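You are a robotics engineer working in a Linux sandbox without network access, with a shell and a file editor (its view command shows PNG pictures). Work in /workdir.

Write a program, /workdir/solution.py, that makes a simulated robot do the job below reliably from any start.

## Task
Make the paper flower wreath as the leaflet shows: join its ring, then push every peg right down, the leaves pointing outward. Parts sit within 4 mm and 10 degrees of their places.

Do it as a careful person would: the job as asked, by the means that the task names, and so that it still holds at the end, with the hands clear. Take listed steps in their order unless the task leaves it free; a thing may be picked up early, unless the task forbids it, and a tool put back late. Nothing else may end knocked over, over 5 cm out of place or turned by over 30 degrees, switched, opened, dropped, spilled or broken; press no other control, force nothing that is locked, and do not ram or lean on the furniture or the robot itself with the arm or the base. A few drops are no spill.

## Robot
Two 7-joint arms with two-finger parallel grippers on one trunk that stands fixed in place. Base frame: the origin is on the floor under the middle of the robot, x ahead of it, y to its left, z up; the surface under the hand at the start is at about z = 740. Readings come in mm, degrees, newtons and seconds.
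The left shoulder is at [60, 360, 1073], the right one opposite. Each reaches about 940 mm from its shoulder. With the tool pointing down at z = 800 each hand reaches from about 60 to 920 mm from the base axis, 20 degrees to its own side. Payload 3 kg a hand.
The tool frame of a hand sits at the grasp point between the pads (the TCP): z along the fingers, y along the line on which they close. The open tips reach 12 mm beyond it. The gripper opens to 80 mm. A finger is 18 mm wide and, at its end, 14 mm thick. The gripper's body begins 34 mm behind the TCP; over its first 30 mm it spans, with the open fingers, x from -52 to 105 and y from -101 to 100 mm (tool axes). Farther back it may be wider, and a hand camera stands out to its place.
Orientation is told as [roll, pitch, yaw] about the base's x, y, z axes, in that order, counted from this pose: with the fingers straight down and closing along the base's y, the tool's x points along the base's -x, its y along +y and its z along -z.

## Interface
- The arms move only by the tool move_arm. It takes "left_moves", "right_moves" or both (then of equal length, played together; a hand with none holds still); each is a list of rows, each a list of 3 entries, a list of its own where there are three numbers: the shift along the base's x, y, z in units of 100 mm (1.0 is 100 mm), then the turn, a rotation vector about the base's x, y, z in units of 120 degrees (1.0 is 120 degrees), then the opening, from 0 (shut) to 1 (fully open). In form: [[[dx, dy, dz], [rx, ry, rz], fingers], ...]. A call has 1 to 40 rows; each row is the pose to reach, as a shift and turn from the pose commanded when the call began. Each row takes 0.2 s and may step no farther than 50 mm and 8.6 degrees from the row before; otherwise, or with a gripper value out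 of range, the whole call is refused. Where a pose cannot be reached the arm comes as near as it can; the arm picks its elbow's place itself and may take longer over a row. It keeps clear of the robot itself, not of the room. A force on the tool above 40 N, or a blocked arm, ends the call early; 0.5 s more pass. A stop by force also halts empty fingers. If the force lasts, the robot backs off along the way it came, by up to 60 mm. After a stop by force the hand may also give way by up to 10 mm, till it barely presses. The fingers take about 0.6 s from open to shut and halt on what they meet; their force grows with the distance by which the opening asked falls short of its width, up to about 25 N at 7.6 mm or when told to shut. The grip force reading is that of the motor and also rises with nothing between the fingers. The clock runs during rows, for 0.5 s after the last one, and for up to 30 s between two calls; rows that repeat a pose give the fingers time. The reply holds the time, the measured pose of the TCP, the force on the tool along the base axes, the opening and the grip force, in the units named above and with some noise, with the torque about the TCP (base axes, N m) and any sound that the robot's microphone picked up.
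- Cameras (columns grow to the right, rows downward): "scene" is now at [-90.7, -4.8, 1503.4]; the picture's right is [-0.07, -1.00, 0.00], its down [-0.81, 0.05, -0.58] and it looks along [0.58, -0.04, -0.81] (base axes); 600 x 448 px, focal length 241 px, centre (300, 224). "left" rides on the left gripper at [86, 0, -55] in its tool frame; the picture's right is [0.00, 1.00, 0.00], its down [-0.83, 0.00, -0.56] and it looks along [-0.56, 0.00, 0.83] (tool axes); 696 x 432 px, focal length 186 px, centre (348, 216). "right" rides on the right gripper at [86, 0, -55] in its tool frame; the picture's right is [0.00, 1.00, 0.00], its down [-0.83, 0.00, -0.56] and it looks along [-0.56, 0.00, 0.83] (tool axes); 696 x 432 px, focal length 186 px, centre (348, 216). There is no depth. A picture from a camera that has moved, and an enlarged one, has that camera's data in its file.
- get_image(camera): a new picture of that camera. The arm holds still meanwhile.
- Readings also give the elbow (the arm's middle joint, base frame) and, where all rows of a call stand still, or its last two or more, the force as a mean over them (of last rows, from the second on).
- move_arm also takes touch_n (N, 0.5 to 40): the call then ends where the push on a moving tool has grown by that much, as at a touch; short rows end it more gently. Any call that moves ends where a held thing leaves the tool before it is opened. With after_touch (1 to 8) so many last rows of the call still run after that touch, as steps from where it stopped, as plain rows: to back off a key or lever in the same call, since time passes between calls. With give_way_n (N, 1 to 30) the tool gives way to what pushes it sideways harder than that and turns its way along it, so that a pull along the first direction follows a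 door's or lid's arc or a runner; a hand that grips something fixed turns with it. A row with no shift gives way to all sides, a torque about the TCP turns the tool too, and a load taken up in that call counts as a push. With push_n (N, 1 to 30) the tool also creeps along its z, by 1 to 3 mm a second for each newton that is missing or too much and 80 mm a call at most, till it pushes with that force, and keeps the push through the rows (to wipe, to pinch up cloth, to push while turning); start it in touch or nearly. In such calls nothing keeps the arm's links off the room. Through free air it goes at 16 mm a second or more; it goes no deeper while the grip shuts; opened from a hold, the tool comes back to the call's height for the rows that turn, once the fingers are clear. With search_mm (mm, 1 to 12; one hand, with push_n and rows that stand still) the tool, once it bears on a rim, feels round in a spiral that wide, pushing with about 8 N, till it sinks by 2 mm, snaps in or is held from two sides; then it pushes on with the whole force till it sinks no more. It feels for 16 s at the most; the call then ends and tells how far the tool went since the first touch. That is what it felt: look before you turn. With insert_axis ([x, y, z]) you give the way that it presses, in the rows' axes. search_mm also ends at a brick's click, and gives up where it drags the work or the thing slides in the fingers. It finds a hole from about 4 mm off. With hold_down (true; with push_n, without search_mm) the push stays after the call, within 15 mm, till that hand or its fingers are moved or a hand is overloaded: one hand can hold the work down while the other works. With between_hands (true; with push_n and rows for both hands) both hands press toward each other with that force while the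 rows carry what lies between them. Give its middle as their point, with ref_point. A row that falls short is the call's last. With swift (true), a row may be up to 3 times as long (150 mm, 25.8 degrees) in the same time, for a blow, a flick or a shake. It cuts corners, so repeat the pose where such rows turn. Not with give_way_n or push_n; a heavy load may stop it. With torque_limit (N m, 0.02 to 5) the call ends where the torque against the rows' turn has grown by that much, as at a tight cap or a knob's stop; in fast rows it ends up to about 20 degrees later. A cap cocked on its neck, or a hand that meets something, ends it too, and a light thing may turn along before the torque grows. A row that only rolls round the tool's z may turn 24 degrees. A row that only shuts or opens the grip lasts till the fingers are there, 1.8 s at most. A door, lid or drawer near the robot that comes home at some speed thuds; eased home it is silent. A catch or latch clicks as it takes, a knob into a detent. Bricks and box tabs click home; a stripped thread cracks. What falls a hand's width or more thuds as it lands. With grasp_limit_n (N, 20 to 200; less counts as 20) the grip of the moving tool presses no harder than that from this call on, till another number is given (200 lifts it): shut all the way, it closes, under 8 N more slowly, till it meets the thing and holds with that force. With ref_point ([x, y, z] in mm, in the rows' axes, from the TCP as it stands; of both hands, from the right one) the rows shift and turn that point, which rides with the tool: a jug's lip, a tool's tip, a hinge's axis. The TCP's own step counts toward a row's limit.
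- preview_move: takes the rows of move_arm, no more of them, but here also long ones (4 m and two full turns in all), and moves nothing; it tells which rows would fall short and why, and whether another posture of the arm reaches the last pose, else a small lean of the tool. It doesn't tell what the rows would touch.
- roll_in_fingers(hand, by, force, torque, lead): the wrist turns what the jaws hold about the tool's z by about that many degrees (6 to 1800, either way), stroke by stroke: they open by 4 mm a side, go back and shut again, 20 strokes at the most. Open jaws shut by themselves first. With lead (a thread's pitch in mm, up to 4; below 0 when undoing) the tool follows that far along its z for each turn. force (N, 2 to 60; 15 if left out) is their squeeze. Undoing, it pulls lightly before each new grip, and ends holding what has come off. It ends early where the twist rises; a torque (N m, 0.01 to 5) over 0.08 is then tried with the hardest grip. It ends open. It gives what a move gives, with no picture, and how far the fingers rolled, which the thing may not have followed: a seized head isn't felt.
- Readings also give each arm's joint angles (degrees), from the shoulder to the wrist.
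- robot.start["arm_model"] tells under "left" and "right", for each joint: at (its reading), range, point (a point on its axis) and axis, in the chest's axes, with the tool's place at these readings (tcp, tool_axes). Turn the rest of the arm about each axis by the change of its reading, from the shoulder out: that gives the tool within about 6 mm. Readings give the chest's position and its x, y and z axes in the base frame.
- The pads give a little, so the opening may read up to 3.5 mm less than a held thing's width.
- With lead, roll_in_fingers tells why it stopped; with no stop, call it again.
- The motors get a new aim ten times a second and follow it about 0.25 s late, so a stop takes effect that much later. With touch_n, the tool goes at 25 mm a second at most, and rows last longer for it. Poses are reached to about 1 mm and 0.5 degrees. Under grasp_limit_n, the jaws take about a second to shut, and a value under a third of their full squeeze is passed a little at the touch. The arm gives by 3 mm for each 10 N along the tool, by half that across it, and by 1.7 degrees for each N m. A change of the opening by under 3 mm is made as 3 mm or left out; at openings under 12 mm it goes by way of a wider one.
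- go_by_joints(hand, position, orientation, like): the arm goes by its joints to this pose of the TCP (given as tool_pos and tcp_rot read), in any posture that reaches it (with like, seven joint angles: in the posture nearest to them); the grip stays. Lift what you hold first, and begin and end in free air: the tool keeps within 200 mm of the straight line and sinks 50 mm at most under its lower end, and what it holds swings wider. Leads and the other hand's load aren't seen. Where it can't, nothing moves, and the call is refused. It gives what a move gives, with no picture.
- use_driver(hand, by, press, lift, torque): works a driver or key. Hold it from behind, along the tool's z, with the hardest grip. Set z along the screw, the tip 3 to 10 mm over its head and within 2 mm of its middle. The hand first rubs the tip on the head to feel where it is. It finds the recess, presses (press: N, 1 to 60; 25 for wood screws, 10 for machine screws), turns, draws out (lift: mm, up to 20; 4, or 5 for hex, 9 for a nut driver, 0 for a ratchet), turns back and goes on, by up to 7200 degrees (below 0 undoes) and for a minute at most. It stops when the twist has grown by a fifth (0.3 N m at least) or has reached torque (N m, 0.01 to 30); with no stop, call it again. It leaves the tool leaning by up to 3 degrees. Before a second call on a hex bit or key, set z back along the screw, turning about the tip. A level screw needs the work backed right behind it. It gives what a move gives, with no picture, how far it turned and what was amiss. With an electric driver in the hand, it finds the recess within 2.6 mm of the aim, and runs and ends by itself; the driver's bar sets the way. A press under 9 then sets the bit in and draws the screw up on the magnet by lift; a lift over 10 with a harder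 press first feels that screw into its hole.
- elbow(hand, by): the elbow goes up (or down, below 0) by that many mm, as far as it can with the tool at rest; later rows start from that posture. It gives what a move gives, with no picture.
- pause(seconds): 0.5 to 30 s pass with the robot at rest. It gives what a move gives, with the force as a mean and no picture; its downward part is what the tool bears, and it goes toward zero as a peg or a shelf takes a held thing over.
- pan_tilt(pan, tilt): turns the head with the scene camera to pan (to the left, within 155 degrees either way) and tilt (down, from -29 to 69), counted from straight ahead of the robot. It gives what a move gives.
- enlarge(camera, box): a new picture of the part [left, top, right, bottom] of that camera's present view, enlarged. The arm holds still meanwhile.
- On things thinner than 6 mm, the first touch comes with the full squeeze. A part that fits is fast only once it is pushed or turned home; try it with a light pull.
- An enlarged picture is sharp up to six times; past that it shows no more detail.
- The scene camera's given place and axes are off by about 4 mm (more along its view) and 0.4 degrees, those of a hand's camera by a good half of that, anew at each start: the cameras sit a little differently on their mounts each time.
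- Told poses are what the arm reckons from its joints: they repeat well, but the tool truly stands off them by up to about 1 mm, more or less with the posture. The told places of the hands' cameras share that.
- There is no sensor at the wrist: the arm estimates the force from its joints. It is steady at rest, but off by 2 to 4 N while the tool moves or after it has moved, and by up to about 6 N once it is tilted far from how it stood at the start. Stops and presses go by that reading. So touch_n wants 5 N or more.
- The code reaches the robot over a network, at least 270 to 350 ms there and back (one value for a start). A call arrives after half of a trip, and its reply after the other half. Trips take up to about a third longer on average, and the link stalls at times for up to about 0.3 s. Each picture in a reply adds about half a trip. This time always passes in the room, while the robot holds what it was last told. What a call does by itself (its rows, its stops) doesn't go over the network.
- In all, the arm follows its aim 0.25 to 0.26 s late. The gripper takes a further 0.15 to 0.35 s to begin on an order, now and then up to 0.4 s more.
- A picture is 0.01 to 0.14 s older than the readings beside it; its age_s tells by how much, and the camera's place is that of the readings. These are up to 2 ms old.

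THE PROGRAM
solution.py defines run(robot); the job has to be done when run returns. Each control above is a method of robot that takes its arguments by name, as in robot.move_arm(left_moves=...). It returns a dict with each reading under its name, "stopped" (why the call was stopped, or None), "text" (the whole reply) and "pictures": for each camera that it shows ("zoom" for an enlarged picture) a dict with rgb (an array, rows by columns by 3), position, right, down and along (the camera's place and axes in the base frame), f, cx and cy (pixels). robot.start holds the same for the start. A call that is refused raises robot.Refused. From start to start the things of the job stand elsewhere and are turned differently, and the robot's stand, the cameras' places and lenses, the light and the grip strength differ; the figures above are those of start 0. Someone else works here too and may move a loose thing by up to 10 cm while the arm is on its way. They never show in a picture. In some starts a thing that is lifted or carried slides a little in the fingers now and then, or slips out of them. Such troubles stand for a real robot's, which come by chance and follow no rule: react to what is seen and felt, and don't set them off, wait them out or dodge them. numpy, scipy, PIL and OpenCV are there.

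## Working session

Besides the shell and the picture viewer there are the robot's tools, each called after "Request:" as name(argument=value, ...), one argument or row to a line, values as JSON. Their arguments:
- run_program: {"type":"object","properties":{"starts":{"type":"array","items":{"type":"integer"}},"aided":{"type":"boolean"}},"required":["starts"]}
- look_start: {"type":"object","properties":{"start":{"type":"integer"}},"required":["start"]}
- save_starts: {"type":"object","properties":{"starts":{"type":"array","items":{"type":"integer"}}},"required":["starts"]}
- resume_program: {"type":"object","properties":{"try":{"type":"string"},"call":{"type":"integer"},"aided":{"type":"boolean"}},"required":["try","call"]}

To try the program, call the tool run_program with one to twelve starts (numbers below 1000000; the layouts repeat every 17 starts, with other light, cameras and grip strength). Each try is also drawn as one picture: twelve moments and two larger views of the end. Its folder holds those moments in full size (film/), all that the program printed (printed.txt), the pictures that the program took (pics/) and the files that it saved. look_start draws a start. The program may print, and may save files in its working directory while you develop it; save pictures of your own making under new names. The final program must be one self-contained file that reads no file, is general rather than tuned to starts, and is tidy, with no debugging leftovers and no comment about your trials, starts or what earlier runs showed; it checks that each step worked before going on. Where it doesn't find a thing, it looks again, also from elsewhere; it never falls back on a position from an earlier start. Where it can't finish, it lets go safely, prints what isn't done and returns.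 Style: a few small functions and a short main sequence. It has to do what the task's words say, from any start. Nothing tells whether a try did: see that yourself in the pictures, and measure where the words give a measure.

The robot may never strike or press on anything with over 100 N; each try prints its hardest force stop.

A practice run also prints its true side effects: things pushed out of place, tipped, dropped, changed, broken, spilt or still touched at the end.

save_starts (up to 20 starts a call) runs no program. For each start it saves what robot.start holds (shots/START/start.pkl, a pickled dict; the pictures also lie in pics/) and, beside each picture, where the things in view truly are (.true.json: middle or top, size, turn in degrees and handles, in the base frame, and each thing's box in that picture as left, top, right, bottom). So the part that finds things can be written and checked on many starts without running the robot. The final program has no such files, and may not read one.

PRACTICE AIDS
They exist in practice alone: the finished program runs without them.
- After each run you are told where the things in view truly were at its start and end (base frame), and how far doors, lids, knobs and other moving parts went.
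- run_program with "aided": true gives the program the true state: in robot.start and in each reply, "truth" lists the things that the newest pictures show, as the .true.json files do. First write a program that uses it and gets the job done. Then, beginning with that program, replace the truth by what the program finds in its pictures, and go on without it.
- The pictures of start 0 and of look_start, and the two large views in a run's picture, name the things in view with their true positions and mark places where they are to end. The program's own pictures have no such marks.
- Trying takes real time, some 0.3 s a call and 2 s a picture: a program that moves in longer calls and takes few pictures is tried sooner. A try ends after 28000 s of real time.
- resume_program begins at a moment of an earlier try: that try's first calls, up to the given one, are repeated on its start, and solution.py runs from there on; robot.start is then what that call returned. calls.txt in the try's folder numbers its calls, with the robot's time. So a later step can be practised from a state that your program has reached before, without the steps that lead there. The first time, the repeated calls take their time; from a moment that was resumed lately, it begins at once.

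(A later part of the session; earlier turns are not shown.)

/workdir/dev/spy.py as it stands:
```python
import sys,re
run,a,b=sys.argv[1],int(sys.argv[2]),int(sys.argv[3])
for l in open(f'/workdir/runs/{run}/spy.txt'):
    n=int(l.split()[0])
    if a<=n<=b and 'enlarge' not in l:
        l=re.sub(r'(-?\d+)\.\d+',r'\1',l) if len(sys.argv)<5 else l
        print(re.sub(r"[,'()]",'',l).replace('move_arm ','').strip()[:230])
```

```bash
cd /workdir; python3 dev/spy.py 023_start5 881 894 x | cut -c1-220; sed -n '889,893p' runs/023_start5/calls.txt | cut -c1-250; echo; grep -B6 -A2 SETBACK runs/023_start15/log.txt | cut -c1-200; grep -n "40 N\|above" runs/023_start15/spy.txt | cut -c1-400
```

```text
881 1432.2 l 7 [462.0 -15.6 795.1] [-1.2 -0.9 -91.2] [-0.6 1.3 -0.3] 28.1 0.0 [228.3 214.9 1311.7] [40 28 3 126 0 26 -49]
882 1434.3 l 1 [462.1 -15.7 795.3] [-1.2 -0.9 -91.2] [-0.6 1.3 -0.3] 7.0 25.8 [228.3 214.9 1311.7] [40 28 3 126 0 26 -49]
883 1435.7 l 3 [462.3 -15.9 814.7] [-1.2 -0.9 -91.2] [-0.6 -0.4 -1.1] 7.0 25.9 [220.1 221.9 1323.2] [40 26 3 126 0 28 -49]
884 preview_move None l 8 None None None None None None [] every row is in reach
885 1441.0 l 20 [424.2 26.5 911.2] [-90.0 -30.4 -0.3] [0.9 -1.0 -0.4] 7.0 26.3 [250.9 351.9 1338.0] [-10 22 30 144 104 75 -108]
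886 preview_move None r 6 None None None None None None [] every row is in reach
887 1445.7 r 17 [425.2 -56.9 911.3] [90.5 -45.4 -0.3] [1.6 2.2 -1.3] 64.8 0.0 [234.1 -316.1 1346.0] [13 19 3 146 105 86 -121]
888 1448.5 r 9 [424.1 -6.2 910.7] [90.4 -44.7 -0.6] [1.4 2.0 -1.2] 64.8 0.1 [236.0 -297.9 1340.9] [16 20 7 144 112 82 -121]
889 get_image None
890 1451.1 r 1 [424.3 -6.5 910.8] [90.4 -44.9 -0.7] [1.4 2.0 -1.2] 43.2 17.2 [236.0 -297.9 1340.9] [16 20 7 144 112 82 -121]
891 1452.7 l 1 [424.3 26.8 911.0] [-90.0 -30.3 -0.4] [1.1 -0.6 -0.2] 26.4 0.0 [250.9 351.9 1338.0] [-10 22 30 144 104 75 -108] heard: crack
892 1454.3 l 4 [423.7 72.3 910.9] [-90.0 -30.3 -0.3] [-0.5 -1.8 -0.7] 26.4 0.1 [243.3 367.0 1342.9] [-14 20 26 147 98 79 -108]
893 1458.5 l 16 [690.6 359.9 1079.4] [-0.2 0.1 0.2] [-2.0 -0.6 -1.0] 26.4 0.0 [216.9 373.2 1359.0] [-11 14 12 99 -3 67 2]
894 1463.5 r 20 [455.0 24.4 854.1] [11.7 9.8 -39.0] [0.8 -1.5 -1.0] 42.7 18.3 [182.0 -226.1 1344.9] [50 19 -5 132 36 22 53]
889 1448.9 s get_image
890 1451.1 s move_arm
891 1452.7 s move_arm
892 1454.3 s move_arm
893 1458.5 s move_arm

42 c179 see_arc 141 [505.06  76.52 767.37   0.17   0.17  -0.35]
43 c179 ring [ 0.46  0.81  0.37  0.17  0.17 -0.27]
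44 c183 survey 0 spr[664. 421.] spr[ 622. -284.] spr[625. 325.] spr[ 652. -167.] zin[448. 439.] zin[526. 358.] zin[367. 439.] zin[613. 241.] mar[565. 235.] mar[451. 364.] mar[412. 250.] mar[373. 364.]
45 c190 part left sprig 2070.91 [589.08 322.79 748.44   0.52  -2.22   2.61] 2.28
46 c191 grasp 9.98 [587.62 322.41 786.41 -87.39   0.58  -2.2 ] [ -0.   0.  38.  -0.  -0. -90.] 15
47 c194 still 0.0 [  44.88 -143.36]
48 c194 SETBACK the sprig has moved None
49 c199 survey 0 spr[664. 421.] spr[ 622. -284.] spr[574. 343.] spr[ 652. -167.] zin[448. 436.] zin[523. 361.] zin[370. 436.] zin[625. 235.] mar[565. 235.] mar[451. 364.] mar[412. 250.] mar[373. 364.]
50 c206 part left sprig 1463.57 [569.9  379.6  750.06   0.38  15.22 -83.03] 13.92
51 c207 grasp 18.69 [575.69 374.17 782.09  96.53   9.53  10.15] [  0.   0.  33.   0.  -0. 180.] 14
52 c210 still 1629.91 [ 0.12 -1.17]
53 c211 SETBACK the fingers met something beside the sprig stopped in row 6 (left hand): the force on the tool passed its limit at 40 N (the readings are from after the stop); the commanded pose is no
54 c217 survey 0 spr[664. 421.] spr[ 622. -284.] spr[574. 343.] spr[ 652. -167.] zin[448. 439.] zin[523. 358.] zin[370. 436.] zin[625. 235.] mar[565. 235.] mar[451. 364.] mar[412. 250.] mar[373. 364.]
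55 c224 part right sprig 669.51 [ 635.51 -191.47  749.88    6.04   22.14   39.17] 22.5
--
67 c275 part right sprig 1119.43 [570.95  13.97 754.48   5.05  -1.9  -45.85] 5.26
68 c275 check [ 1.35  2.01  0.78  5.25  0.19 -0.56]
69 c279 survey 0 spr[664. 421.] spr[ 622. -284.] spr[574. 346.] zin[523. 361.] zin[448. 436.] zin[367. 439.] zin[625. 235.] mar[565. 235.] mar[451. 364.] mar[412. 250.] mar[373. 364.] bow[562. 436.]
70 c286 part left sprig 1470.07 [570.34 379.74 749.67   1.67  13.67 -83.08] 12.59
71 c287 grasp 16.62 [575.09 374.34 781.88 -83.44   9.46   8.32] [ 0. -0. 33.  0. -0.  0.] 14
72 c290 still 1242.75 [-0.03  0.54]
73 c291 SETBACK the fingers met something beside the sprig stopped in row 6 (left hand): the force on the tool changed by as much as was asked; the commanded pose now lies on the row's line, as far al
74 c298 survey 0 spr[664. 421.] spr[ 622. -287.] spr[574. 343.] zin[448. 439.] zin[370. 436.] zin[523. 361.] zin[625. 235.] mar[565. 235.] mar[451. 364.] mar[412. 250.] mar[373. 364.] bow[562. 436.]
75 c305 part left sprig 1011.34 [570.88 379.9  749.7    1.99  14.18 -83.36] 13.08
--
106 c409 check [ 1.04 -0.86  1.19 -0.95  0.23  2.74]
107 c414 survey 0 spr[ 622. -284.] zin[448. 439.] zin[523. 361.] zin[367. 439.] zin[625. 235.] mar[565. 235.] mar[451. 364.] mar[412. 250.] mar[373. 364.] bow[562. 436.]
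108 c421 part right sprig 1858.58 [ 623.35 -250.74  749.94    3.46   -3.76  -90.59] 4.6
109 c422 grasp 10.01 [ 620.3  -250.59  787.81   -0.64   -0.22   -4.59] [ 0.  0. 38.  0. -0. 90.] 15
110 c425 still 1575.18 [-0.31 -0.21]
111 c427 gap 13.9 19.1 [1.5, 0.1, -0.9]
112 c429 SETBACK the right hand did not get to [505.  76. 855.] stopped in row 11 (right hand): the held thing left the tool; the commanded pose is now the measured one
113 c435 survey 0 spr[ 529. -104.] zin[448. 436.] zin[526. 358.] zin[370. 436.] zin[625. 235.] mar[565. 235.] mar[451. 364.] mar[412. 250.] mar[373. 364.] bow[562. 436.]
114 c442 part right sprig 1653.19 [534.53 -71.93 748.86  10.75   5.36 -89.8 ] 10.81
211:211 move_arm 330.2 ('l', 7, [578.3, 371.1, 795.7], [9.0, -10.7, 95.6], [1.4, 3.8, 0.9], 27.0, 0.1, [273.0, 273.9, 1304.9], [32, 32, -30, 125, 11, 38, 92]) stops so far: 1, the hardest at 40 N | stopped in row 6 (left hand): the force on the tool passed its limit at 40 N (the readings are from after the stop); the commanded pose is now the measured one
212:212 move_arm 331.4 ('l', 1, [579.6, 370.8, 797.3], [9.0, -10.7, 95.6], [2.9, 2.3, 4.0], 36.5, 0.0, [273.0, 273.9, 1304.9], [32, 32, -30, 125, 11, 39, 92]) stops so far: 1, the hardest at 40 N
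213:213 move_arm 332.8 ('l', 3, [585.9, 364.1, 839.7], [9.0, -10.7, 95.6], [1.4, 2.0, 1.5], 36.8, 0.0, [252.0, 279.9, 1324.0], [35, 27, -33, 124, 7, 44, 94]) stops so far: 1, the hardest at 40 N
214:214 move_arm 336.8 ('l', 16, [690.0, 359.7, 1079.7], [0.1, 0.1, -0.1], [-0.6, 3.9, 1.6], 36.8, 0.1, [215.9, 337.0, 1359.1], [20, 15, -22, 99, 6, 68, -4]) stops so far: 1, the hardest at 40 N
215:215 elbow 337.9 ('l', 0, [689.9, 359.6, 1079.7], [0.1, 0.0, 0.2], [0.0, 3.6, 2.2], 36.8, 0.0, [215.9, 337.0, 1359.1], [20, 15, -22, 99, 6, 67, -4]) left hand out of reach, approached as far as the arm can: row 1 | stops so far: 1, the hardest at 40 N
219:219 move_arm 342.0 ('r', 10, [571.3, -109.0, 849.7], [0.1, 0.1, 29.9], [1.3, 1.1, -1.8], 80.0, 0.0, [234.1, -260.0, 1331.2], [32, 23, -6, 123, 5, 34, -7]) stops so far: 1, the hardest at 40 N
221:221 move_arm 344.0 ('r', 4, [565.3, -217.6, 850.1], [-0.1, 0.0, 30.1], [0.5, 1.7, -1.1], 80.0, 0.2, [224.1, -298.9, 1348.9], [24, 18, -8, 133, 5, 30, -18]) stops so far: 1, the hardest at 40 N
223:223 move_arm 345.8 ('r', 3, [662.4, -265.1, 849.8], [0.1, 0.1, 30.1], [-1.3, 1.7, 0.9], 80.0, 0.1, [276.0, -300.9, 1310.0], [19, 29, -10, 114, 8, 38, -27]) stops so far: 1, the hardest at 40 N
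226:226 move_arm 352.5 ('r', 11, [664.0, -189.6, 850.7], [13.0, 18.1, 41.7], [0.9, 1.2, -0.4], 28.1, 0.0, [321.0, -278.9, 1252.0], [19, 42, -5, 87, 7, 73, -29]) stops so far: 1, the hardest at 40 N
227:227 move_arm 353.6 ('r', 2, [662.4, -189.3, 816.9], [13.7, 18.1, 41.9], [-0.2, -0.5, -2.7], 28.1, 0.1, [329.9, -277.0, 1237.0], [18, 45, -5, 87, 8, 70, -29]) stops so far: 1, the hardest at 40 N
229:229 move_arm 356.4 ('r', 7, [648.0, -189.6, 780.5], [13.3, 18.4, 41.8], [0.7, 0.6, -0.2], 28.1, 0.1, [332.0, -269.1, 1229.1], [20, 47, -6, 90, 9, 66, -30]) stops so far: 1, the hardest at 40 N
230:230 move_arm 358.4 ('r', 1, [648.1, -189.7, 780.7], [13.2, 18.4, 41.8], [0.6, 0.6, -0.2], 14.2, 17.9, [332.0, -269.1, 1229.1], [20, 47, -6, 90, 9, 66, -30]) stops so far: 1, the hardest at 40 N
231:231 move_arm 359.8 ('r', 3, [648.0, -190.0, 800.4], [13.2, 18.4, 41.8], [2.1, 1.3, -1.0], 14.2, 17.6, [325.9, -271.1, 1240.0], [20, 45, -6, 91, 9, 67, -30]) stops so far: 1, the hardest at 40 N
232:232 move_arm 364.3 ('r', 18, [504.9, 75.8, 854.8], [11.8, 9.9, -38.9], [-0.2, -0.3, -0.5], 14.2, 17.6, [208.0, -197.9, 1315.0], [50, 28, -6, 118, 31, 27, 58]) stops so far: 1, the hardest at 40 N
233:233 move_arm 367.5 ('l', 12, [504.7, 265.5, 905.0], [0.2, -0.2, -90.3], [0.4, 1.9, 0.6], 79.8, 0.0, [145.0, 341.2, 1388.0], [23, 1, -11, 146, 0, 33, -79]) stops so far: 1, the hardest at 40 N
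235:235 move_arm 369.9 ('r', 6, [505.0, 75.7, 854.7], [14.8, 0.0, -0.3], [1.2, 0.3, -0.2], 14.2, 17.9, [219.0, -210.1, 1315.0], [43, 27, 1, 118, 24, 26, 24]) stops so far: 1, the hardest at 40 N
237:237 move_arm 373.5 ('r', 12, [504.1, 75.9, 855.5], [0.3, -15.2, 89.9], [-0.1, 0.1, -3.2], 14.2, 17.7, [251.0, -246.0, 1312.0], [24, 29, 20, 119, 6, 24, -55]) stops so far: 1, the hardest at 40 N
239:239 move_arm 377.1 ('r', 12, [504.9, 76.0, 854.9], [-15.1, 0.2, 179.9], [-0.7, 1.0, -1.3], 14.2, 18.4, [284.1, -286.2, 1299.0], [6, 34, 36, 119, -17, 25, -129]) stops so far: 1, the hardest at 40 N
240:240 elbow 378.8 ('r', 0, [504.7, 76.2, 855.1], [-15.1, 0.2, -179.6], [0.0, -0.4, -2.2], 14.2, 17.6, [237.9, -231.0, 1315.0], [31, 28, 12, 119, 13, 24, -150]) right hand out of reach, approached as far as the arm can: row 1 | stops so far: 1, the hardest at 40 N
242:242 move_arm 381.0 ('r', 5, [504.8, 75.3, 854.4], [-11.7, 9.2, -141.4], [0.1, -0.5, -0.7], 14.2, 17.7, [251.2, -244.9, 1312.0], [24, 29, 19, 119, 5, 24, -184]) stops so far: 1, the hardest at 40 N
244:244 move_arm 384.6 ('l', 12, [690.2, 359.6, 1079.7], [-0.5, 0.2, -0.2], [0.8, 1.6, 0.9], 79.8, 0.0, [216.9, 335.9, 1357.9], [20, 15, -23, 99, 7, 68, -4]) stops so far: 1, the hardest at 40 N
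245:245 elbow 385.7 ('l', 0, [690.0, 359.7, 1079.7], [-0.4, 0.1, -0.4], [0.2, 1.5, 0.7], 79.8, 0.0, [216.9, 335.9, 1357.9], [20, 15, -22, 99, 7, 68, -5]) left hand out of reach, approached as far as the arm can: row 1 | stops so far: 1, the hardest at 40 N
248:248 move_arm 391.9 ('r', 20, [543.7, 11.6, 852.2], [1.9, -5.9, 68.9], [-0.3, 1.0, -2.0], 14.2, 17.5, [210.9, -199.1, 1314.3], [52, 28, -16, 117, 22, 34, -48]) stops so far: 1, the hardest at 40 N
249:249 move_arm 396.1 ('r', 17, [616.9, -36.1, 849.7], [1.0, -0.1, -44.8], [-0.2, 1.0, -1.9], 14.2, 17.4, [211.0, -145.9, 1268.0], [66, 41, -40, 105, 36, 46, 53]) stops so far: 1, the hardest at 40 N
250:250 elbow 397.9 ('r', 0, [617.2, -35.9, 850.0], [1.1, -0.2, -45.3], [-0.6, 1.4, -1.8], 14.2, 17.7, [259.9, -226.1, 1293.0], [36, 33, -6, 107, 5, 40, 72]) right hand out of reach, approached as far as the arm can: row 1 | stops so far: 1, the hardest at 40 N
252:252 move_arm 399.5 ('r', 2, [568.9, 12.4, 849.6], [0.6, -0.4, -44.9], [1.6, -0.8, -1.2], 14.2, 17.6, [240.1, -211.0, 1301.2], [42, 31, -6, 110, 4, 39, 79]) stops so far: 1, the hardest at 40 N
253:253 move_arm 400.9 ('r', 3, [568.8, 12.5, 808.9], [0.6, -0.3, -44.9], [0.7, -0.1, -2.0], 14.2, 17.8, [254.0, -200.0, 1280.9], [41, 36, -5, 109, 5, 34, 78]) stops so far: 1, the hardest at 40 N
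254:254 move_arm 401.9 ('r', 1, [568.9, 12.8, 803.4], [0.7, 0.2, -44.9], [-0.4, 1.0, -0.8], 14.2, 17.6, [256.9, -200.1, 1278.0], [40, 37, -4, 109, 5, 34, 78]) stops so far: 1, the hardest at 40 N
255:255 move_arm 402.9 ('r', 1, [568.7, 12.8, 803.2], [0.6, 0.1, -44.9], [-0.6, 1.0, -0.6], 14.2, 17.6, [257.1, -199.1, 1278.0], [41, 37, -4, 109, 5, 34, 78]) stops so far: 1, the hardest at 40 N
256:256 move_arm 403.9 ('r', 1, [568.6, 11.6, 803.1], [0.6, 0.1, -44.9], [-0.6, 1.7, 0.2], 14.2, 17.5, [257.0, -200.0, 1278.0], [41, 36, -4, 109, 5, 34, 78]) stops so far: 1, the hardest at 40 N
257:257 move_arm 404.8 ('r', 1, [569.0, 12.8, 803.2], [0.6, 0.1, -44.9], [-0.2, 1.5, 0.5], 14.2, 17.6, [256.8, -199.0, 1277.9], [41, 37, -4, 109, 5, 34, 78]) stops so far: 1, the hardest at 40 N
258:258 move_arm 405.8 ('r', 1, [568.9, 12.7, 803.1], [0.6, 0.1, -44.9], [-0.2, 1.5, 0.4], 14.2, 17.5, [256.8, -199.0, 1277.9], [41, 37, -4, 109, 5, 34, 78]) stops so far: 1, the hardest at 40 N
259:259 move_arm 406.8 ('r', 1, [568.7, 11.7, 803.0], [0.6, 0.1, -44.9], [-0.9, 2.0, -0.5], 14.2, 17.9, [257.1, -199.9, 1278.0], [41, 36, -4, 109, 5, 34, 78]) stops so far: 1, the hardest at 40 N
260:260 move_arm 407.8 ('r', 1, [568.7, 11.8, 803.0], [0.6, 0.1, -44.9], [-0.9, 2.0, -0.4], 14.2, 18.2, [257.1, -199.9, 1278.0], [41, 36, -4, 109, 5, 34, 78]) stops so far: 1, the hardest at 40 N
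261:261 move_arm 408.8 ('r', 1, [569.2, 12.9, 803.1], [0.6, 0.1, -44.9], [-0.3, 1.9, -0.2], 14.2, 17.6, [257.0, -198.8, 1277.9], [41, 37, -4, 109, 5, 34, 78]) stops so far: 1, the hardest at 40 N
262:262 move_arm 409.8 ('r', 1, [569.7, 12.6, 803.4], [0.6, 0.1, -44.9], [-0.4, 0.9, 0.3], 14.2, 17.7, [257.9, -199.0, 1277.1], [41, 37, -4, 109, 5, 34, 78]) stops so far: 1, the hardest at 40 N
263:263 move_arm 411.2 ('r', 3, [568.9, 12.4, 795.4], [0.6, 0.0, -44.9], [0.2, 0.7, -1.5], 14.2, 17.5, [260.2, -196.8, 1273.1], [41, 38, -4, 108, 5, 34, 78]) stops so far: 1, the hardest at 40 N
264:264 move_arm 412.3 ('r', 2, [568.9, 12.1, 792.4], [0.6, 0.1, -44.9], [-0.2, 1.0, -0.3], 14.2, 17.6, [261.0, -196.9, 1271.9], [40, 38, -4, 108, 5, 33, 78]) stops so far: 1, the hardest at 40 N
265:265 move_arm 413.5 ('r', 2, [569.0, 12.3, 788.4], [0.6, 0.1, -44.9], [-0.3, 0.5, 0.6], 14.2, 17.8, [262.1, -195.1, 1270.2], [40, 38, -4, 108, 5, 33, 78]) stops so far: 1, the hardest at 40 N
266:266 move_arm 414.9 ('r', 3, [569.5, 12.5, 787.3], [0.7, 0.0, -44.8], [-3.7, -2.2, 11.3], 14.2, 17.8, [265.1, -198.0, 1268.9], [39, 39, -3, 108, 4, 33, 78]) stops so far: 1, the hardest at 40 N
267:267 move_arm 417.6 ('r', 1, [569.6, 12.4, 787.5], [0.6, 0.1, -44.9], [0.1, 0.1, -0.6], 22.0, 0.1, [265.1, -198.0, 1268.9], [39, 38, -3, 108, 4, 33, 78]) stops so far: 1, the hardest at 40 N
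268:268 move_arm 419.1 ('r', 4, [568.6, 12.0, 826.3], [0.6, 0.1, -44.9], [1.3, 0.0, -1.3], 22.0, 0.0, [251.0, -208.9, 1290.1], [40, 34, -4, 110, 4, 36, 79]) stops so far: 1, the hardest at 40 N
270:270 move_arm 422.8 ('r', 12, [599.5, 95.9, 850.7], [-0.1, 0.1, 30.0], [1.0, -0.9, -1.8], 80.0, 0.1, [287.1, -202.1, 1247.0], [32, 43, 10, 88, -10, 49, 16]) stops so far: 1, the hardest at 40 N
272:272 move_arm 424.8 ('r', 3, [591.5, -11.3, 850.0], [0.0, -0.1, 29.9], [-0.4, 0.2, -0.7], 80.0, 0.0, [272.2, -251.0, 1295.9], [24, 32, 10, 108, -8, 40, 9]) stops so far: 1, the hardest at 40 N
274:274 move_arm 426.6 ('r', 3, [689.1, -58.9, 849.6], [0.2, 0.0, 30.1], [0.9, -0.3, -1.8], 80.0, 0.1, [314.0, -263.0, 1254.0], [18, 42, 9, 91, -8, 48, 0]) stops so far: 1, the hardest at 40 N
276:276 move_arm 432.7 ('r', 13, [691.0, -361.0, 1080.4], [0.2, 0.2, 0.1], [0.9, 0.1, -0.6], 80.0, 0.1, [216.8, -358.9, 1359.0], [1, 14, -1, 98, 1, 68, -1]) stops so far: 1, the hardest at 40 N
281:281 move_arm 437.0 ('l', 9, [633.4, 436.4, 850.4], [0.1, 0.3, 0.1], [0.1, 1.3, 0.4], 79.8, 0.1, [269.0, 343.9, 1323.0], [12, 26, -19, 121, 14, 36, -17]) stops so far: 1, the hardest at 40 N
283:283 move_arm 438.9 ('l', 3, [573.8, 345.1, 850.0], [0.3, -0.2, 0.2], [-0.2, 1.7, 0.5], 79.8, 0.0, [226.2, 324.2, 1352.0], [21, 17, -18, 135, 10, 29, -5]) stops so far: 1, the hardest at 40 N
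285:285 move_arm 440.7 ('l', 3, [633.2, 255.5, 849.8], [-0.1, 0.2, -0.3], [1.5, 1.5, -0.2], 79.8, 0.0, [258.0, 285.9, 1322.0], [27, 26, -16, 120, 12, 36, 2]) stops so far: 1, the hardest at 40 N
< truncated lines 104-477 >
..., [0.5, 1.8, 2.9], 80.0, 0.1, [285.0, 242.1, 1278.8], [33, 37, -16, 101, 14, 44, -20]) stops so far: 1, the hardest at 40 N
880:880 move_arm 1372.0 ('l', 3, [590.4, 106.5, 849.5], [0.1, -0.1, -29.9], [1.2, 2.2, 0.7], 80.0, 0.1, [234.0, 237.0, 1320.0], [41, 26, -16, 119, 12, 36, -12]) stops so far: 1, the hardest at 40 N
882:882 move_arm 1374.0 ('l', 4, [596.3, -2.5, 850.1], [0.1, 0.2, -29.9], [1.0, 2.8, 1.3], 80.0, 0.1, [241.1, 193.0, 1287.0], [47, 35, -14, 105, 12, 42, -3]) stops so far: 1, the hardest at 40 N
884:884 move_arm 1379.3 ('l', 11, [689.3, 359.9, 1080.0], [-0.4, -0.3, -0.4], [-0.4, 0.9, 1.4], 80.0, 0.0, [215.9, 324.0, 1358.0], [30, 16, -33, 99, 10, 67, -7]) stops so far: 1, the hardest at 40 N
885:885 elbow 1380.4 ('l', 0, [689.3, 360.1, 1079.9], [-0.3, -0.3, -0.4], [0.7, 3.8, 1.2], 80.0, 0.2, [215.9, 324.0, 1358.0], [30, 16, -33, 99, 10, 67, -7]) left hand out of reach, approached as far as the arm can: row 1 | stops so far: 1, the hardest at 40 N
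890:890 move_arm 1384.8 ('l', 9, [433.1, 453.9, 850.1], [0.3, 0.0, 0.4], [-0.1, 1.0, 1.3], 80.0, 0.1, [142.9, 378.1, 1387.8], [24, 1, -38, 159, 0, 20, -14]) stops so far: 1, the hardest at 40 N
892:892 move_arm 1386.6 ('l', 3, [372.6, 363.9, 849.4], [0.1, 0.0, 0.1], [2.0, -0.9, 0.0], 80.0, 0.2, [90.1, 390.0, 1397.0], [23, -10, -29, 171, -16, 18, 10]) stops so far: 1, the hardest at 40 N
894:894 move_arm 1389.4 ('l', 4, [432.3, 274.6, 850.3], [-0.2, 0.1, 0.0], [-0.5, 1.5, 0.1], 80.0, 0.1, [141.0, 341.0, 1389.1], [36, 0, -22, 160, 1, 20, 12]) stops so far: 1, the hardest at 40 N
897:897 move_arm 1394.1 ('l', 3, [375.1, 360.9, 850.1], [-0.1, 0.0, -0.4], [0.8, 1.1, 1.9], 60.0, 0.1, [90.9, 394.0, 1396.0], [27, -10, -33, 171, -17, 18, 11]) stops so far: 1, the hardest at 40 N
898:898 move_arm 1396.1 ('l', 2, [375.3, 360.7, 822.9], [-0.1, 0.0, 0.1], [1.0, 1.9, 0.5], 60.0, 0.0, [133.0, 369.2, 1390.9], [33, -2, -35, 171, -6, 11, 4]) stops so far: 1, the hardest at 40 N
900:900 move_arm 1398.9 ('l', 7, [373.8, 361.6, 782.6], [-0.1, 0.0, 0.1], [1.9, 1.0, 1.1], 60.0, 0.0, [194.0, 327.0, 1369.0], [21, 10, -11, 167, 37, 3, -27]) stops so far: 1, the hardest at 40 N
901:901 move_arm 1400.9 ('l', 1, [373.8, 361.6, 782.5], [0.4, 0.0, 0.0], [1.6, 2.2, 0.6], 46.1, 19.8, [194.2, 325.2, 1369.1], [22, 10, -12, 167, 35, 3, -26]) stops so far: 1, the hardest at 40 N
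902:902 move_arm 1402.3 ('l', 3, [374.0, 362.0, 802.4], [0.4, 0.0, 0.0], [0.4, 0.9, 1.9], 46.1, 20.1, [164.0, 336.9, 1382.1], [35, 5, -30, 170, 18, 7, -13]) stops so far: 1, the hardest at 40 N
903:903 move_arm 1407.3 ('l', 20, [452.8, 189.7, 853.6], [5.8, -6.6, -132.0], [-0.4, 1.7, 0.7], 46.1, 19.3, [148.0, 284.0, 1377.9], [71, 8, -45, 151, 36, 23, -138]) stops so far: 1, the hardest at 40 N
904:904 move_arm 1410.6 ('l', 12, [503.9, 75.2, 854.5], [11.5, 9.6, 141.0], [0.0, 2.7, -0.4], 46.1, 20.3, [218.9, 298.9, 1352.0], [11, 17, 20, 136, 20, 21, -208]) stops so far: 1, the hardest at 40 N
905:905 move_arm 1413.8 ('r', 12, [504.9, -113.7, 905.1], [0.0, 0.3, 90.2], [0.8, 0.8, 0.3], 80.0, 0.1, [167.0, -289.0, 1373.0], [42, 9, -12, 135, 3, 36, -63]) stops so far: 1, the hardest at 40 N
907:907 move_arm 1416.2 ('l', 6, [504.4, 76.2, 855.0], [15.0, 0.3, 180.0], [-0.7, 1.0, 1.1], 46.1, 19.8, [215.0, 294.1, 1353.0], [15, 17, 17, 136, 23, 21, -170]) stops so far: 1, the hardest at 40 N
909:909 move_arm 1419.8 ('l', 12, [505.1, 76.1, 854.7], [-0.2, -15.2, -90.0], [1.3, -0.7, 0.4], 46.1, 20.0, [206.2, 276.0, 1353.0], [28, 16, 4, 136, 31, 23, -86]) stops so far: 1, the hardest at 40 N
911:911 move_arm 1423.5 ('l', 12, [504.7, 75.7, 855.5], [-15.1, -0.1, -0.3], [2.6, 1.4, -0.2], 46.1, 19.6, [193.9, 257.0, 1352.0], [42, 17, -10, 135, 38, 25, -1]) stops so far: 1, the hardest at 40 N
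913:913 move_arm 1425.9 ('l', 6, [504.3, 75.8, 855.6], [-11.2, 9.5, 39.4], [1.8, 3.9, 1.5], 46.1, 20.4, [187.0, 246.0, 1351.1], [50, 17, -17, 134, 41, 27, 38]) stops so far: 1, the hardest at 40 N
915:915 move_arm 1429.6 ('r', 12, [690.2, -360.0, 1080.0], [0.1, 0.1, -0.1], [1.3, 2.0, -0.2], 80.0, 0.1, [217.0, -323.1, 1357.2], [29, 16, -33, 99, 10, 68, -6]) stops so far: 1, the hardest at 40 N
916:916 elbow 1430.7 ('r', 0, [690.0, -360.3, 1080.0], [0.0, 0.0, 0.0], [0.8, 2.2, 0.7], 80.0, 0.0, [216.9, -324.0, 1357.0], [29, 16, -33, 99, 9, 68, -6]) right hand out of reach, approached as far as the arm can: row 1 | stops so far: 1, the hardest at 40 N
919:919 move_arm 1434.2 ('l', 7, [617.3, 20.5, 850.0], [-0.4, 0.3, 20.5], [0.0, 1.1, 2.4], 45.5, 17.2, [240.9, 185.0, 1280.9], [51, 37, -22, 103, 19, 44, 40]) stops so far: 1, the hardest at 40 N
921:921 move_arm 1436.0 ('l', 3, [535.3, -8.9, 849.8], [-0.1, 0.4, 20.2], [1.1, 1.4, 1.2], 45.5, 18.2, [200.9, 186.0, 1310.9], [58, 29, -21, 116, 17, 38, 46]) stops so far: 1, the hardest at 40 N
922:922 move_arm 1437.4 ('l', 3, [534.8, -10.1, 807.4], [0.0, 0.4, 20.2], [0.8, 2.1, 1.5], 45.5, 17.5, [215.1, 171.0, 1289.0], [57, 34, -19, 114, 20, 34, 45]) stops so far: 1, the hardest at 40 N
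923:923 move_arm 1438.5 ('l', 1, [534.5, -9.5, 801.5], [-0.2, 0.0, 19.7], [1.6, 2.6, 1.6], 45.5, 17.3, [217.0, 168.9, 1286.9], [57, 35, -18, 115, 20, 33, 45]) stops so far: 1, the hardest at 40 N
924:924 move_arm 1439.9 ('l', 3, [534.7, -9.9, 794.3], [-0.2, 0.0, 19.7], [-0.2, 0.2, 1.0], 45.5, 17.7, [216.9, 163.9, 1281.8], [57, 36, -19, 114, 21, 33, 44]) stops so far: 1, the hardest at 40 N
925:925 move_arm 1441.1 ('l', 2, [534.8, -10.1, 790.6], [-0.2, 0.0, 19.7], [1.8, 1.0, 0.1], 45.5, 17.8, [217.9, 163.0, 1280.0], [57, 37, -19, 114, 21, 32, 44]) stops so far: 1, the hardest at 40 N
926:926 move_arm 1442.3 ('l', 2, [534.8, -9.5, 787.4], [-0.2, -0.1, 19.7], [0.3, 1.1, 4.3], 45.5, 17.6, [219.9, 162.2, 1278.0], [57, 37, -19, 114, 21, 32, 43]) stops so far: 1, the hardest at 40 N
927:927 move_arm 1443.7 ('l', 3, [535.1, -9.7, 786.9], [-0.2, -0.2, 19.8], [-3.5, 3.8, 16.7], 45.5, 17.8, [219.9, 162.2, 1278.0], [57, 37, -19, 114, 21, 32, 44]) stops so far: 1, the hardest at 40 N
928:928 move_arm 1445.5 ('l', 1, [534.9, -9.7, 786.7], [-0.2, -0.2, 19.8], [1.6, 2.1, 1.7], 53.4, 0.1, [219.0, 161.9, 1278.1], [57, 37, -19, 114, 21, 32, 44]) stops so far: 1, the hardest at 40 N
929:929 move_arm 1447.1 ('l', 4, [534.5, -9.4, 824.6], [-0.1, 0.2, 19.8], [-0.1, 1.7, 1.2], 53.4, 0.1, [207.9, 176.1, 1298.8], [58, 32, -20, 115, 19, 36, 45]) stops so far: 1, the hardest at 40 N
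931:931 move_arm 1450.4 ('l', 10, [633.0, 38.7, 849.6], [-0.3, 0.0, -29.9], [2.6, 2.2, 0.2], 79.5, 0.2, [259.9, 208.1, 1282.0], [42, 36, -14, 102, 12, 43, -8]) stops so far: 1, the hardest at 40 N
933:933 move_arm 1452.4 ('l', 4, [536.3, -8.7, 850.8], [0.3, -0.1, -30.3], [0.9, 2.6, 3.1], 79.5, 0.0, [214.0, 203.0, 1314.0], [50, 28, -13, 116, 9, 37, 1]) stops so far: 1, the hardest at 40 N
935:935 move_arm 1454.2 ('l', 3, [543.1, -117.6, 849.3], [-0.1, 0.2, -29.5], [0.9, 2.2, 0.6], 79.5, 0.0, [227.9, 158.2, 1267.0], [53, 39, -10, 96, 9, 46, 10]) stops so far: 1, the hardest at 40 N
937:937 move_arm 1460.9 ('l', 13, [690.1, 358.9, 1080.0], [-0.1, -0.4, -0.4], [-0.6, 0.7, 1.6], 79.5, 0.1, [216.0, 324.1, 1358.0], [29, 16, -32, 99, 9, 67, -6]) stops so far: 1, the hardest at 40 N
938:938 elbow 1462.0 ('l', 0, [690.1, 358.9, 1080.0], [-0.1, -0.4, -0.4], [-0.6, 0.8, 1.3], 79.5, 0.1, [216.0, 324.1, 1358.0], [29, 16, -32, 99, 9, 67, -6]) left hand out of reach, approached as far as the arm can: row 1 | stops so far: 1, the hardest at 40 N
943:943 move_arm 1467.4 ('l', 10, [622.0, 527.1, 850.7], [-0.2, 0.4, -0.1], [1.0, 1.5, 0.7], 79.5, 0.1, [279.9, 352.0, 1314.1], [13, 29, -29, 118, 23, 38, -32]) stops so far: 1, the hardest at 40 N
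944:944 move_arm 1468.4 ('l', 1, [621.2, 525.8, 849.9], [0.4, -0.2, 0.3], [0.3, 0.7, 1.1], 79.5, 0.1, [279.2, 350.8, 1315.2], [13, 29, -30, 119, 23, 37, -31]) stops so far: 1, the hardest at 40 N
946:946 move_arm 1470.5 ('l', 4, [562.0, 435.2, 849.8], [-0.2, -0.1, 0.0], [1.0, 2.4, 0.7], 79.5, 0.1, [229.1, 331.9, 1351.1], [23, 18, -30, 136, 19, 30, -22]) stops so far: 1, the hardest at 40 N
948:948 move_arm 1472.6 ('l', 4, [621.6, 346.0, 849.9], [-0.1, 0.2, 0.0], [0.7, 0.1, 2.3], 79.5, 0.0, [253.0, 293.9, 1327.9], [30, 25, -28, 124, 20, 35, -12]) stops so far: 1, the hardest at 40 N
951:951 move_arm 1479.1 ('l', 9, [592.3, 438.2, 849.9], [0.5, 32.2, 4.2], [0.6, 2.4, 1.8], 79.5, 0.1, [312.0, 319.9, 1277.1], [18, 38, -30, 101, 14, 78, -14]) stops so far: 1, the hardest at 40 N
952:952 move_arm 1480.5 ('l', 3, [592.4, 439.2, 799.7], [0.5, 32.2, 4.2], [1.5, 1.8, 1.5], 79.5, 0.0, [331.0, 314.9, 1250.3], [18, 44, -29, 100, 17, 74, -15]) stops so far: 1, the hardest at 40 N
954:954 move_arm 1483.6 ('l', 7, [571.3, 436.5, 766.2], [0.5, 32.2, 4.7], [1.0, 0.9, 3.5], 79.5, 0.1, [334.1, 312.9, 1245.0], [18, 45, -28, 105, 18, 68, -16]) stops so far: 1, the hardest at 40 N
955:955 move_arm 1485.3 ('l', 1, [571.3, 436.5, 766.2], [0.5, 32.1, 4.7], [0.7, 1.0, 3.2], 71.6, 21.1, [334.1, 312.9, 1245.0], [18, 45, -28, 105, 18, 68, -16]) stops so far: 1, the hardest at 40 N
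956:956 move_arm 1486.7 ('l', 3, [571.0, 436.4, 786.3], [0.5, 32.1, 4.7], [0.9, 1.0, 0.2], 71.6, 21.0, [326.1, 313.1, 1257.0], [18, 42, -28, 106, 17, 70, -15]) stops so far: 1, the hardest at 40 N
957:957 move_arm 1491.7 ('l', 20, [535.4, 239.7, 853.3], [-8.6, -14.9, -116.8], [0.6, 1.4, 0.5], 71.6, 20.5, [228.2, 321.9, 1351.0], [14, 17, -3, 130, 17, 47, -120]) stops so far: 1, the hardest at 40 N
958:958 move_arm 1495.5 ('l', 15, [503.6, 76.0, 854.4], [11.7, 9.7, 141.2], [-0.4, 1.4, 0.1], 71.6, 20.6, [219.9, 301.1, 1352.1], [10, 17, 21, 137, 20, 20, -208]) stops so far: 1, the hardest at 40 N
959:959 move_arm 1498.7 ('r', 12, [504.5, -114.3, 904.7], [-0.2, -0.2, 90.0], [1.3, 0.1, 0.9], 80.0, 0.0, [167.0, -289.9, 1374.0], [41, 8, -12, 136, 3, 36, -63]) stops so far: 1, the hardest at 40 N
961:961 move_arm 1501.1 ('l', 6, [505.7, 75.7, 855.1], [15.1, 0.1, 179.7], [1.5, -0.1, 1.3], 71.6, 21.0, [217.9, 297.8, 1351.9], [12, 17, 19, 136, 21, 21, -169]) stops so far: 1, the hardest at 40 N
963:963 move_arm 1504.7 ('l', 12, [503.8, 75.6, 854.6], [0.0, -15.0, -90.2], [-0.1, 1.4, -0.2], 71.6, 21.0, [205.1, 275.1, 1352.9], [28, 16, 4, 136, 31, 23, -86]) stops so far: 1, the hardest at 40 N
965:965 move_arm 1508.5 ('l', 12, [504.9, 76.3, 855.0], [-15.0, -0.1, 0.0], [1.8, 0.3, 0.4], 71.6, 20.6, [195.2, 258.8, 1353.1], [40, 17, -8, 135, 37, 25, 0]) stops so far: 1, the hardest at 40 N
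967:967 move_arm 1510.9 ('l', 6, [504.6, 75.8, 855.2], [-11.8, 9.5, 39.2], [2.6, 2.2, -0.9], 71.6, 20.2, [188.9, 249.1, 1352.1], [48, 17, -15, 135, 41, 26, 37]) stops so far: 1, the hardest at 40 N
969:969 move_arm 1514.6 ('r', 12, [689.9, -359.2, 1079.7], [0.2, -0.1, -0.2], [0.9, 3.3, 0.2], 80.0, 0.0, [217.0, -322.9, 1357.0], [29, 16, -33, 99, 10, 68, -6]) stops so far: 1, the hardest at 40 N
970:970 elbow 1515.6 ('r', 0, [690.0, -359.9, 1080.3], [0.1, -0.2, -0.1], [1.2, 3.6, 0.1], 80.0, 0.1, [216.0, -323.0, 1357.0], [29, 16, -33, 99, 10, 68, -6]) right hand out of reach, approached as far as the arm can: row 1 | stops so far: 1, the hardest at 40 N
973:973 move_arm 1521.9 ('l', 20, [546.7, 74.3, 851.6], [-19.0, -7.4, -94.7], [0.2, 3.0, 2.2], 71.6, 20.7, [259.1, 259.9, 1311.9], [27, 28, 0, 112, 16, 56, -80]) stops so far: 1, the hardest at 40 N
974:974 move_arm 1525.3 ('l', 13, [579.0, 73.8, 850.0], [-0.9, -31.5, -177.6], [2.3, -1.6, -0.9], 71.6, 20.9, [316.0, 275.1, 1256.9], [14, 41, 13, 91, 6, 77, -154]) stops so far: 1, the hardest at 40 N
976:976 move_arm 1527.1 ('l', 2, [641.9, 74.9, 850.0], [-0.9, -31.5, -178.1], [2.7, 0.9, 0.6], 71.6, 20.3, [345.9, 268.0, 1200.1], [15, 53, 12, 70, 3, 87, -155]) stops so far: 1, the hardest at 40 N
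977:977 move_arm 1528.5 ('l', 3, [642.5, 76.2, 803.3], [-0.9, -31.5, -178.1], [0.8, 0.5, 1.8], 71.6, 20.8, [355.0, 265.1, 1175.9], [15, 57, 12, 69, 2, 84, -156]) stops so far: 1, the hardest at 40 N
978:978 move_arm 1529.5 ('l', 1, [641.3, 74.9, 797.3], [-0.9, -32.0, -178.1], [0.7, 1.5, 0.4], 71.6, 20.4, [356.9, 264.1, 1171.1], [15, 58, 12, 68, 2, 84, -156]) stops so far: 1, the hardest at 40 N
979:979 move_arm 1530.5 ('l', 1, [642.4, 75.1, 797.1], [-0.9, -32.0, -178.1], [0.0, 0.5, 2.1], 71.6, 21.0, [356.9, 264.0, 1169.9], [15, 58, 12, 68, 2, 84, -156]) stops so far: 1, the hardest at 40 N
980:980 move_arm 1531.5 ('l', 1, [642.2, 75.5, 797.3], [-0.9, -32.0, -178.1], [1.9, 0.7, 1.5], 71.6, 20.4, [357.0, 264.9, 1171.1], [15, 58, 12, 68, 2, 84, -156]) stops so far: 1, the hardest at 40 N
981:981 move_arm 1532.8 ('l', 3, [642.4, 75.3, 790.3], [-0.9, -32.0, -178.1], [2.9, 1.2, -0.4], 71.6, 20.6, [358.1, 263.9, 1166.0], [15, 59, 12, 68, 2, 84, -156]) stops so far: 1, the hardest at 40 N
982:982 move_arm 1534.0 ('l', 2, [642.4, 75.8, 786.1], [-0.9, -32.0, -178.1], [1.5, 1.1, 1.5], 71.6, 20.9, [358.0, 261.0, 1164.0], [16, 59, 10, 67, 4, 83, -156]) stops so far: 1, the hardest at 40 N
983:983 move_arm 1535.2 ('l', 2, [642.2, 75.6, 782.7], [-0.9, -31.9, -178.1], [0.1, 0.2, 5.1], 71.6, 20.7, [358.1, 261.0, 1163.0], [16, 60, 10, 67, 3, 83, -156]) stops so far: 1, the hardest at 40 N
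984:984 move_arm 1536.6 ('l', 3, [642.8, 75.4, 782.5], [-0.7, -31.7, -178.2], [-4.3, 2.9, 19.0], 71.6, 20.2, [358.2, 261.1, 1162.0], [16, 60, 10, 67, 3, 83, -156]) stops so far: 1, the hardest at 40 N
985:985 move_arm 1538.8 ('l', 1, [642.8, 75.4, 782.6], [-0.7, -31.7, -178.2], [1.3, -0.4, 2.7], 80.0, 0.0, [357.9, 261.1, 1162.8], [16, 60, 10, 68, 3, 83, -156]) stops so far: 1, the hardest at 40 N
986:986 move_arm 1541.1 ('l', 4, [666.2, 75.7, 813.2], [-0.7, -31.7, -178.2], [1.2, 1.6, 0.4], 80.0, 0.1, [362.0, 259.9, 1147.9], [16, 62, 10, 58, 3, 90, -156]) stops so far: 1, the hardest at 40 N
988:988 move_arm 1546.3 ('l', 20, [572.4, 108.6, 850.1], [-9.4, 2.2, -74.9], [0.5, 0.8, 0.9], 80.0, 0.0, [248.1, 256.1, 1319.0], [31, 26, -6, 116, 10, 47, -57]) stops so far: 1, the hardest at 40 N
989:989 move_arm 1549.5 ('l', 12, [736.3, 123.7, 850.6], [0.0, 0.1, -30.4], [0.9, 5.0, 0.0], 80.0, 0.1, [311.7, 229.8, 1234.9], [32, 46, -16, 85, 15, 52, -19]) stops so far: 1, the hardest at 40 N
991:991 move_arm 1551.6 ('l', 3, [640.3, 75.4, 849.5], [0.0, -0.2, -29.9], [-2.2, 0.7, 0.9], 80.0, 0.1, [261.0, 218.0, 1288.0], [40, 35, -15, 105, 13, 42, -12]) stops so far: 1, the hardest at 40 N
993:993 move_arm 1553.6 ('l', 4, [647.4, -33.2, 850.0], [0.1, 0.3, -29.8], [0.3, 1.7, 1.8], 80.0, 0.0, [268.8, 176.1, 1244.1], [46, 44, -15, 88, 13, 50, -3]) stops so far: 1, the hardest at 40 N
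995:995 move_arm 1560.2 ('l', 12, [690.0, 360.1, 1080.4], [-0.1, -0.2, -0.3], [1.7, -1.0, 2.0], 80.0, 0.0, [216.0, 324.0, 1356.9], [29, 16, -33, 99, 9, 68, -6]) stops so far: 1, the hardest at 40 N
996:996 elbow 1561.3 ('l', 0, [689.9, 360.7, 1080.0], [0.0, -0.3, -0.3], [1.0, 1.9, 1.9], 80.0, 0.0, [216.2, 323.8, 1358.1], [29, 16, -33, 99, 9, 67, -6]) left hand out of reach, approached as far as the arm can: row 1 | stops so far: 1, the hardest at 40 N
```

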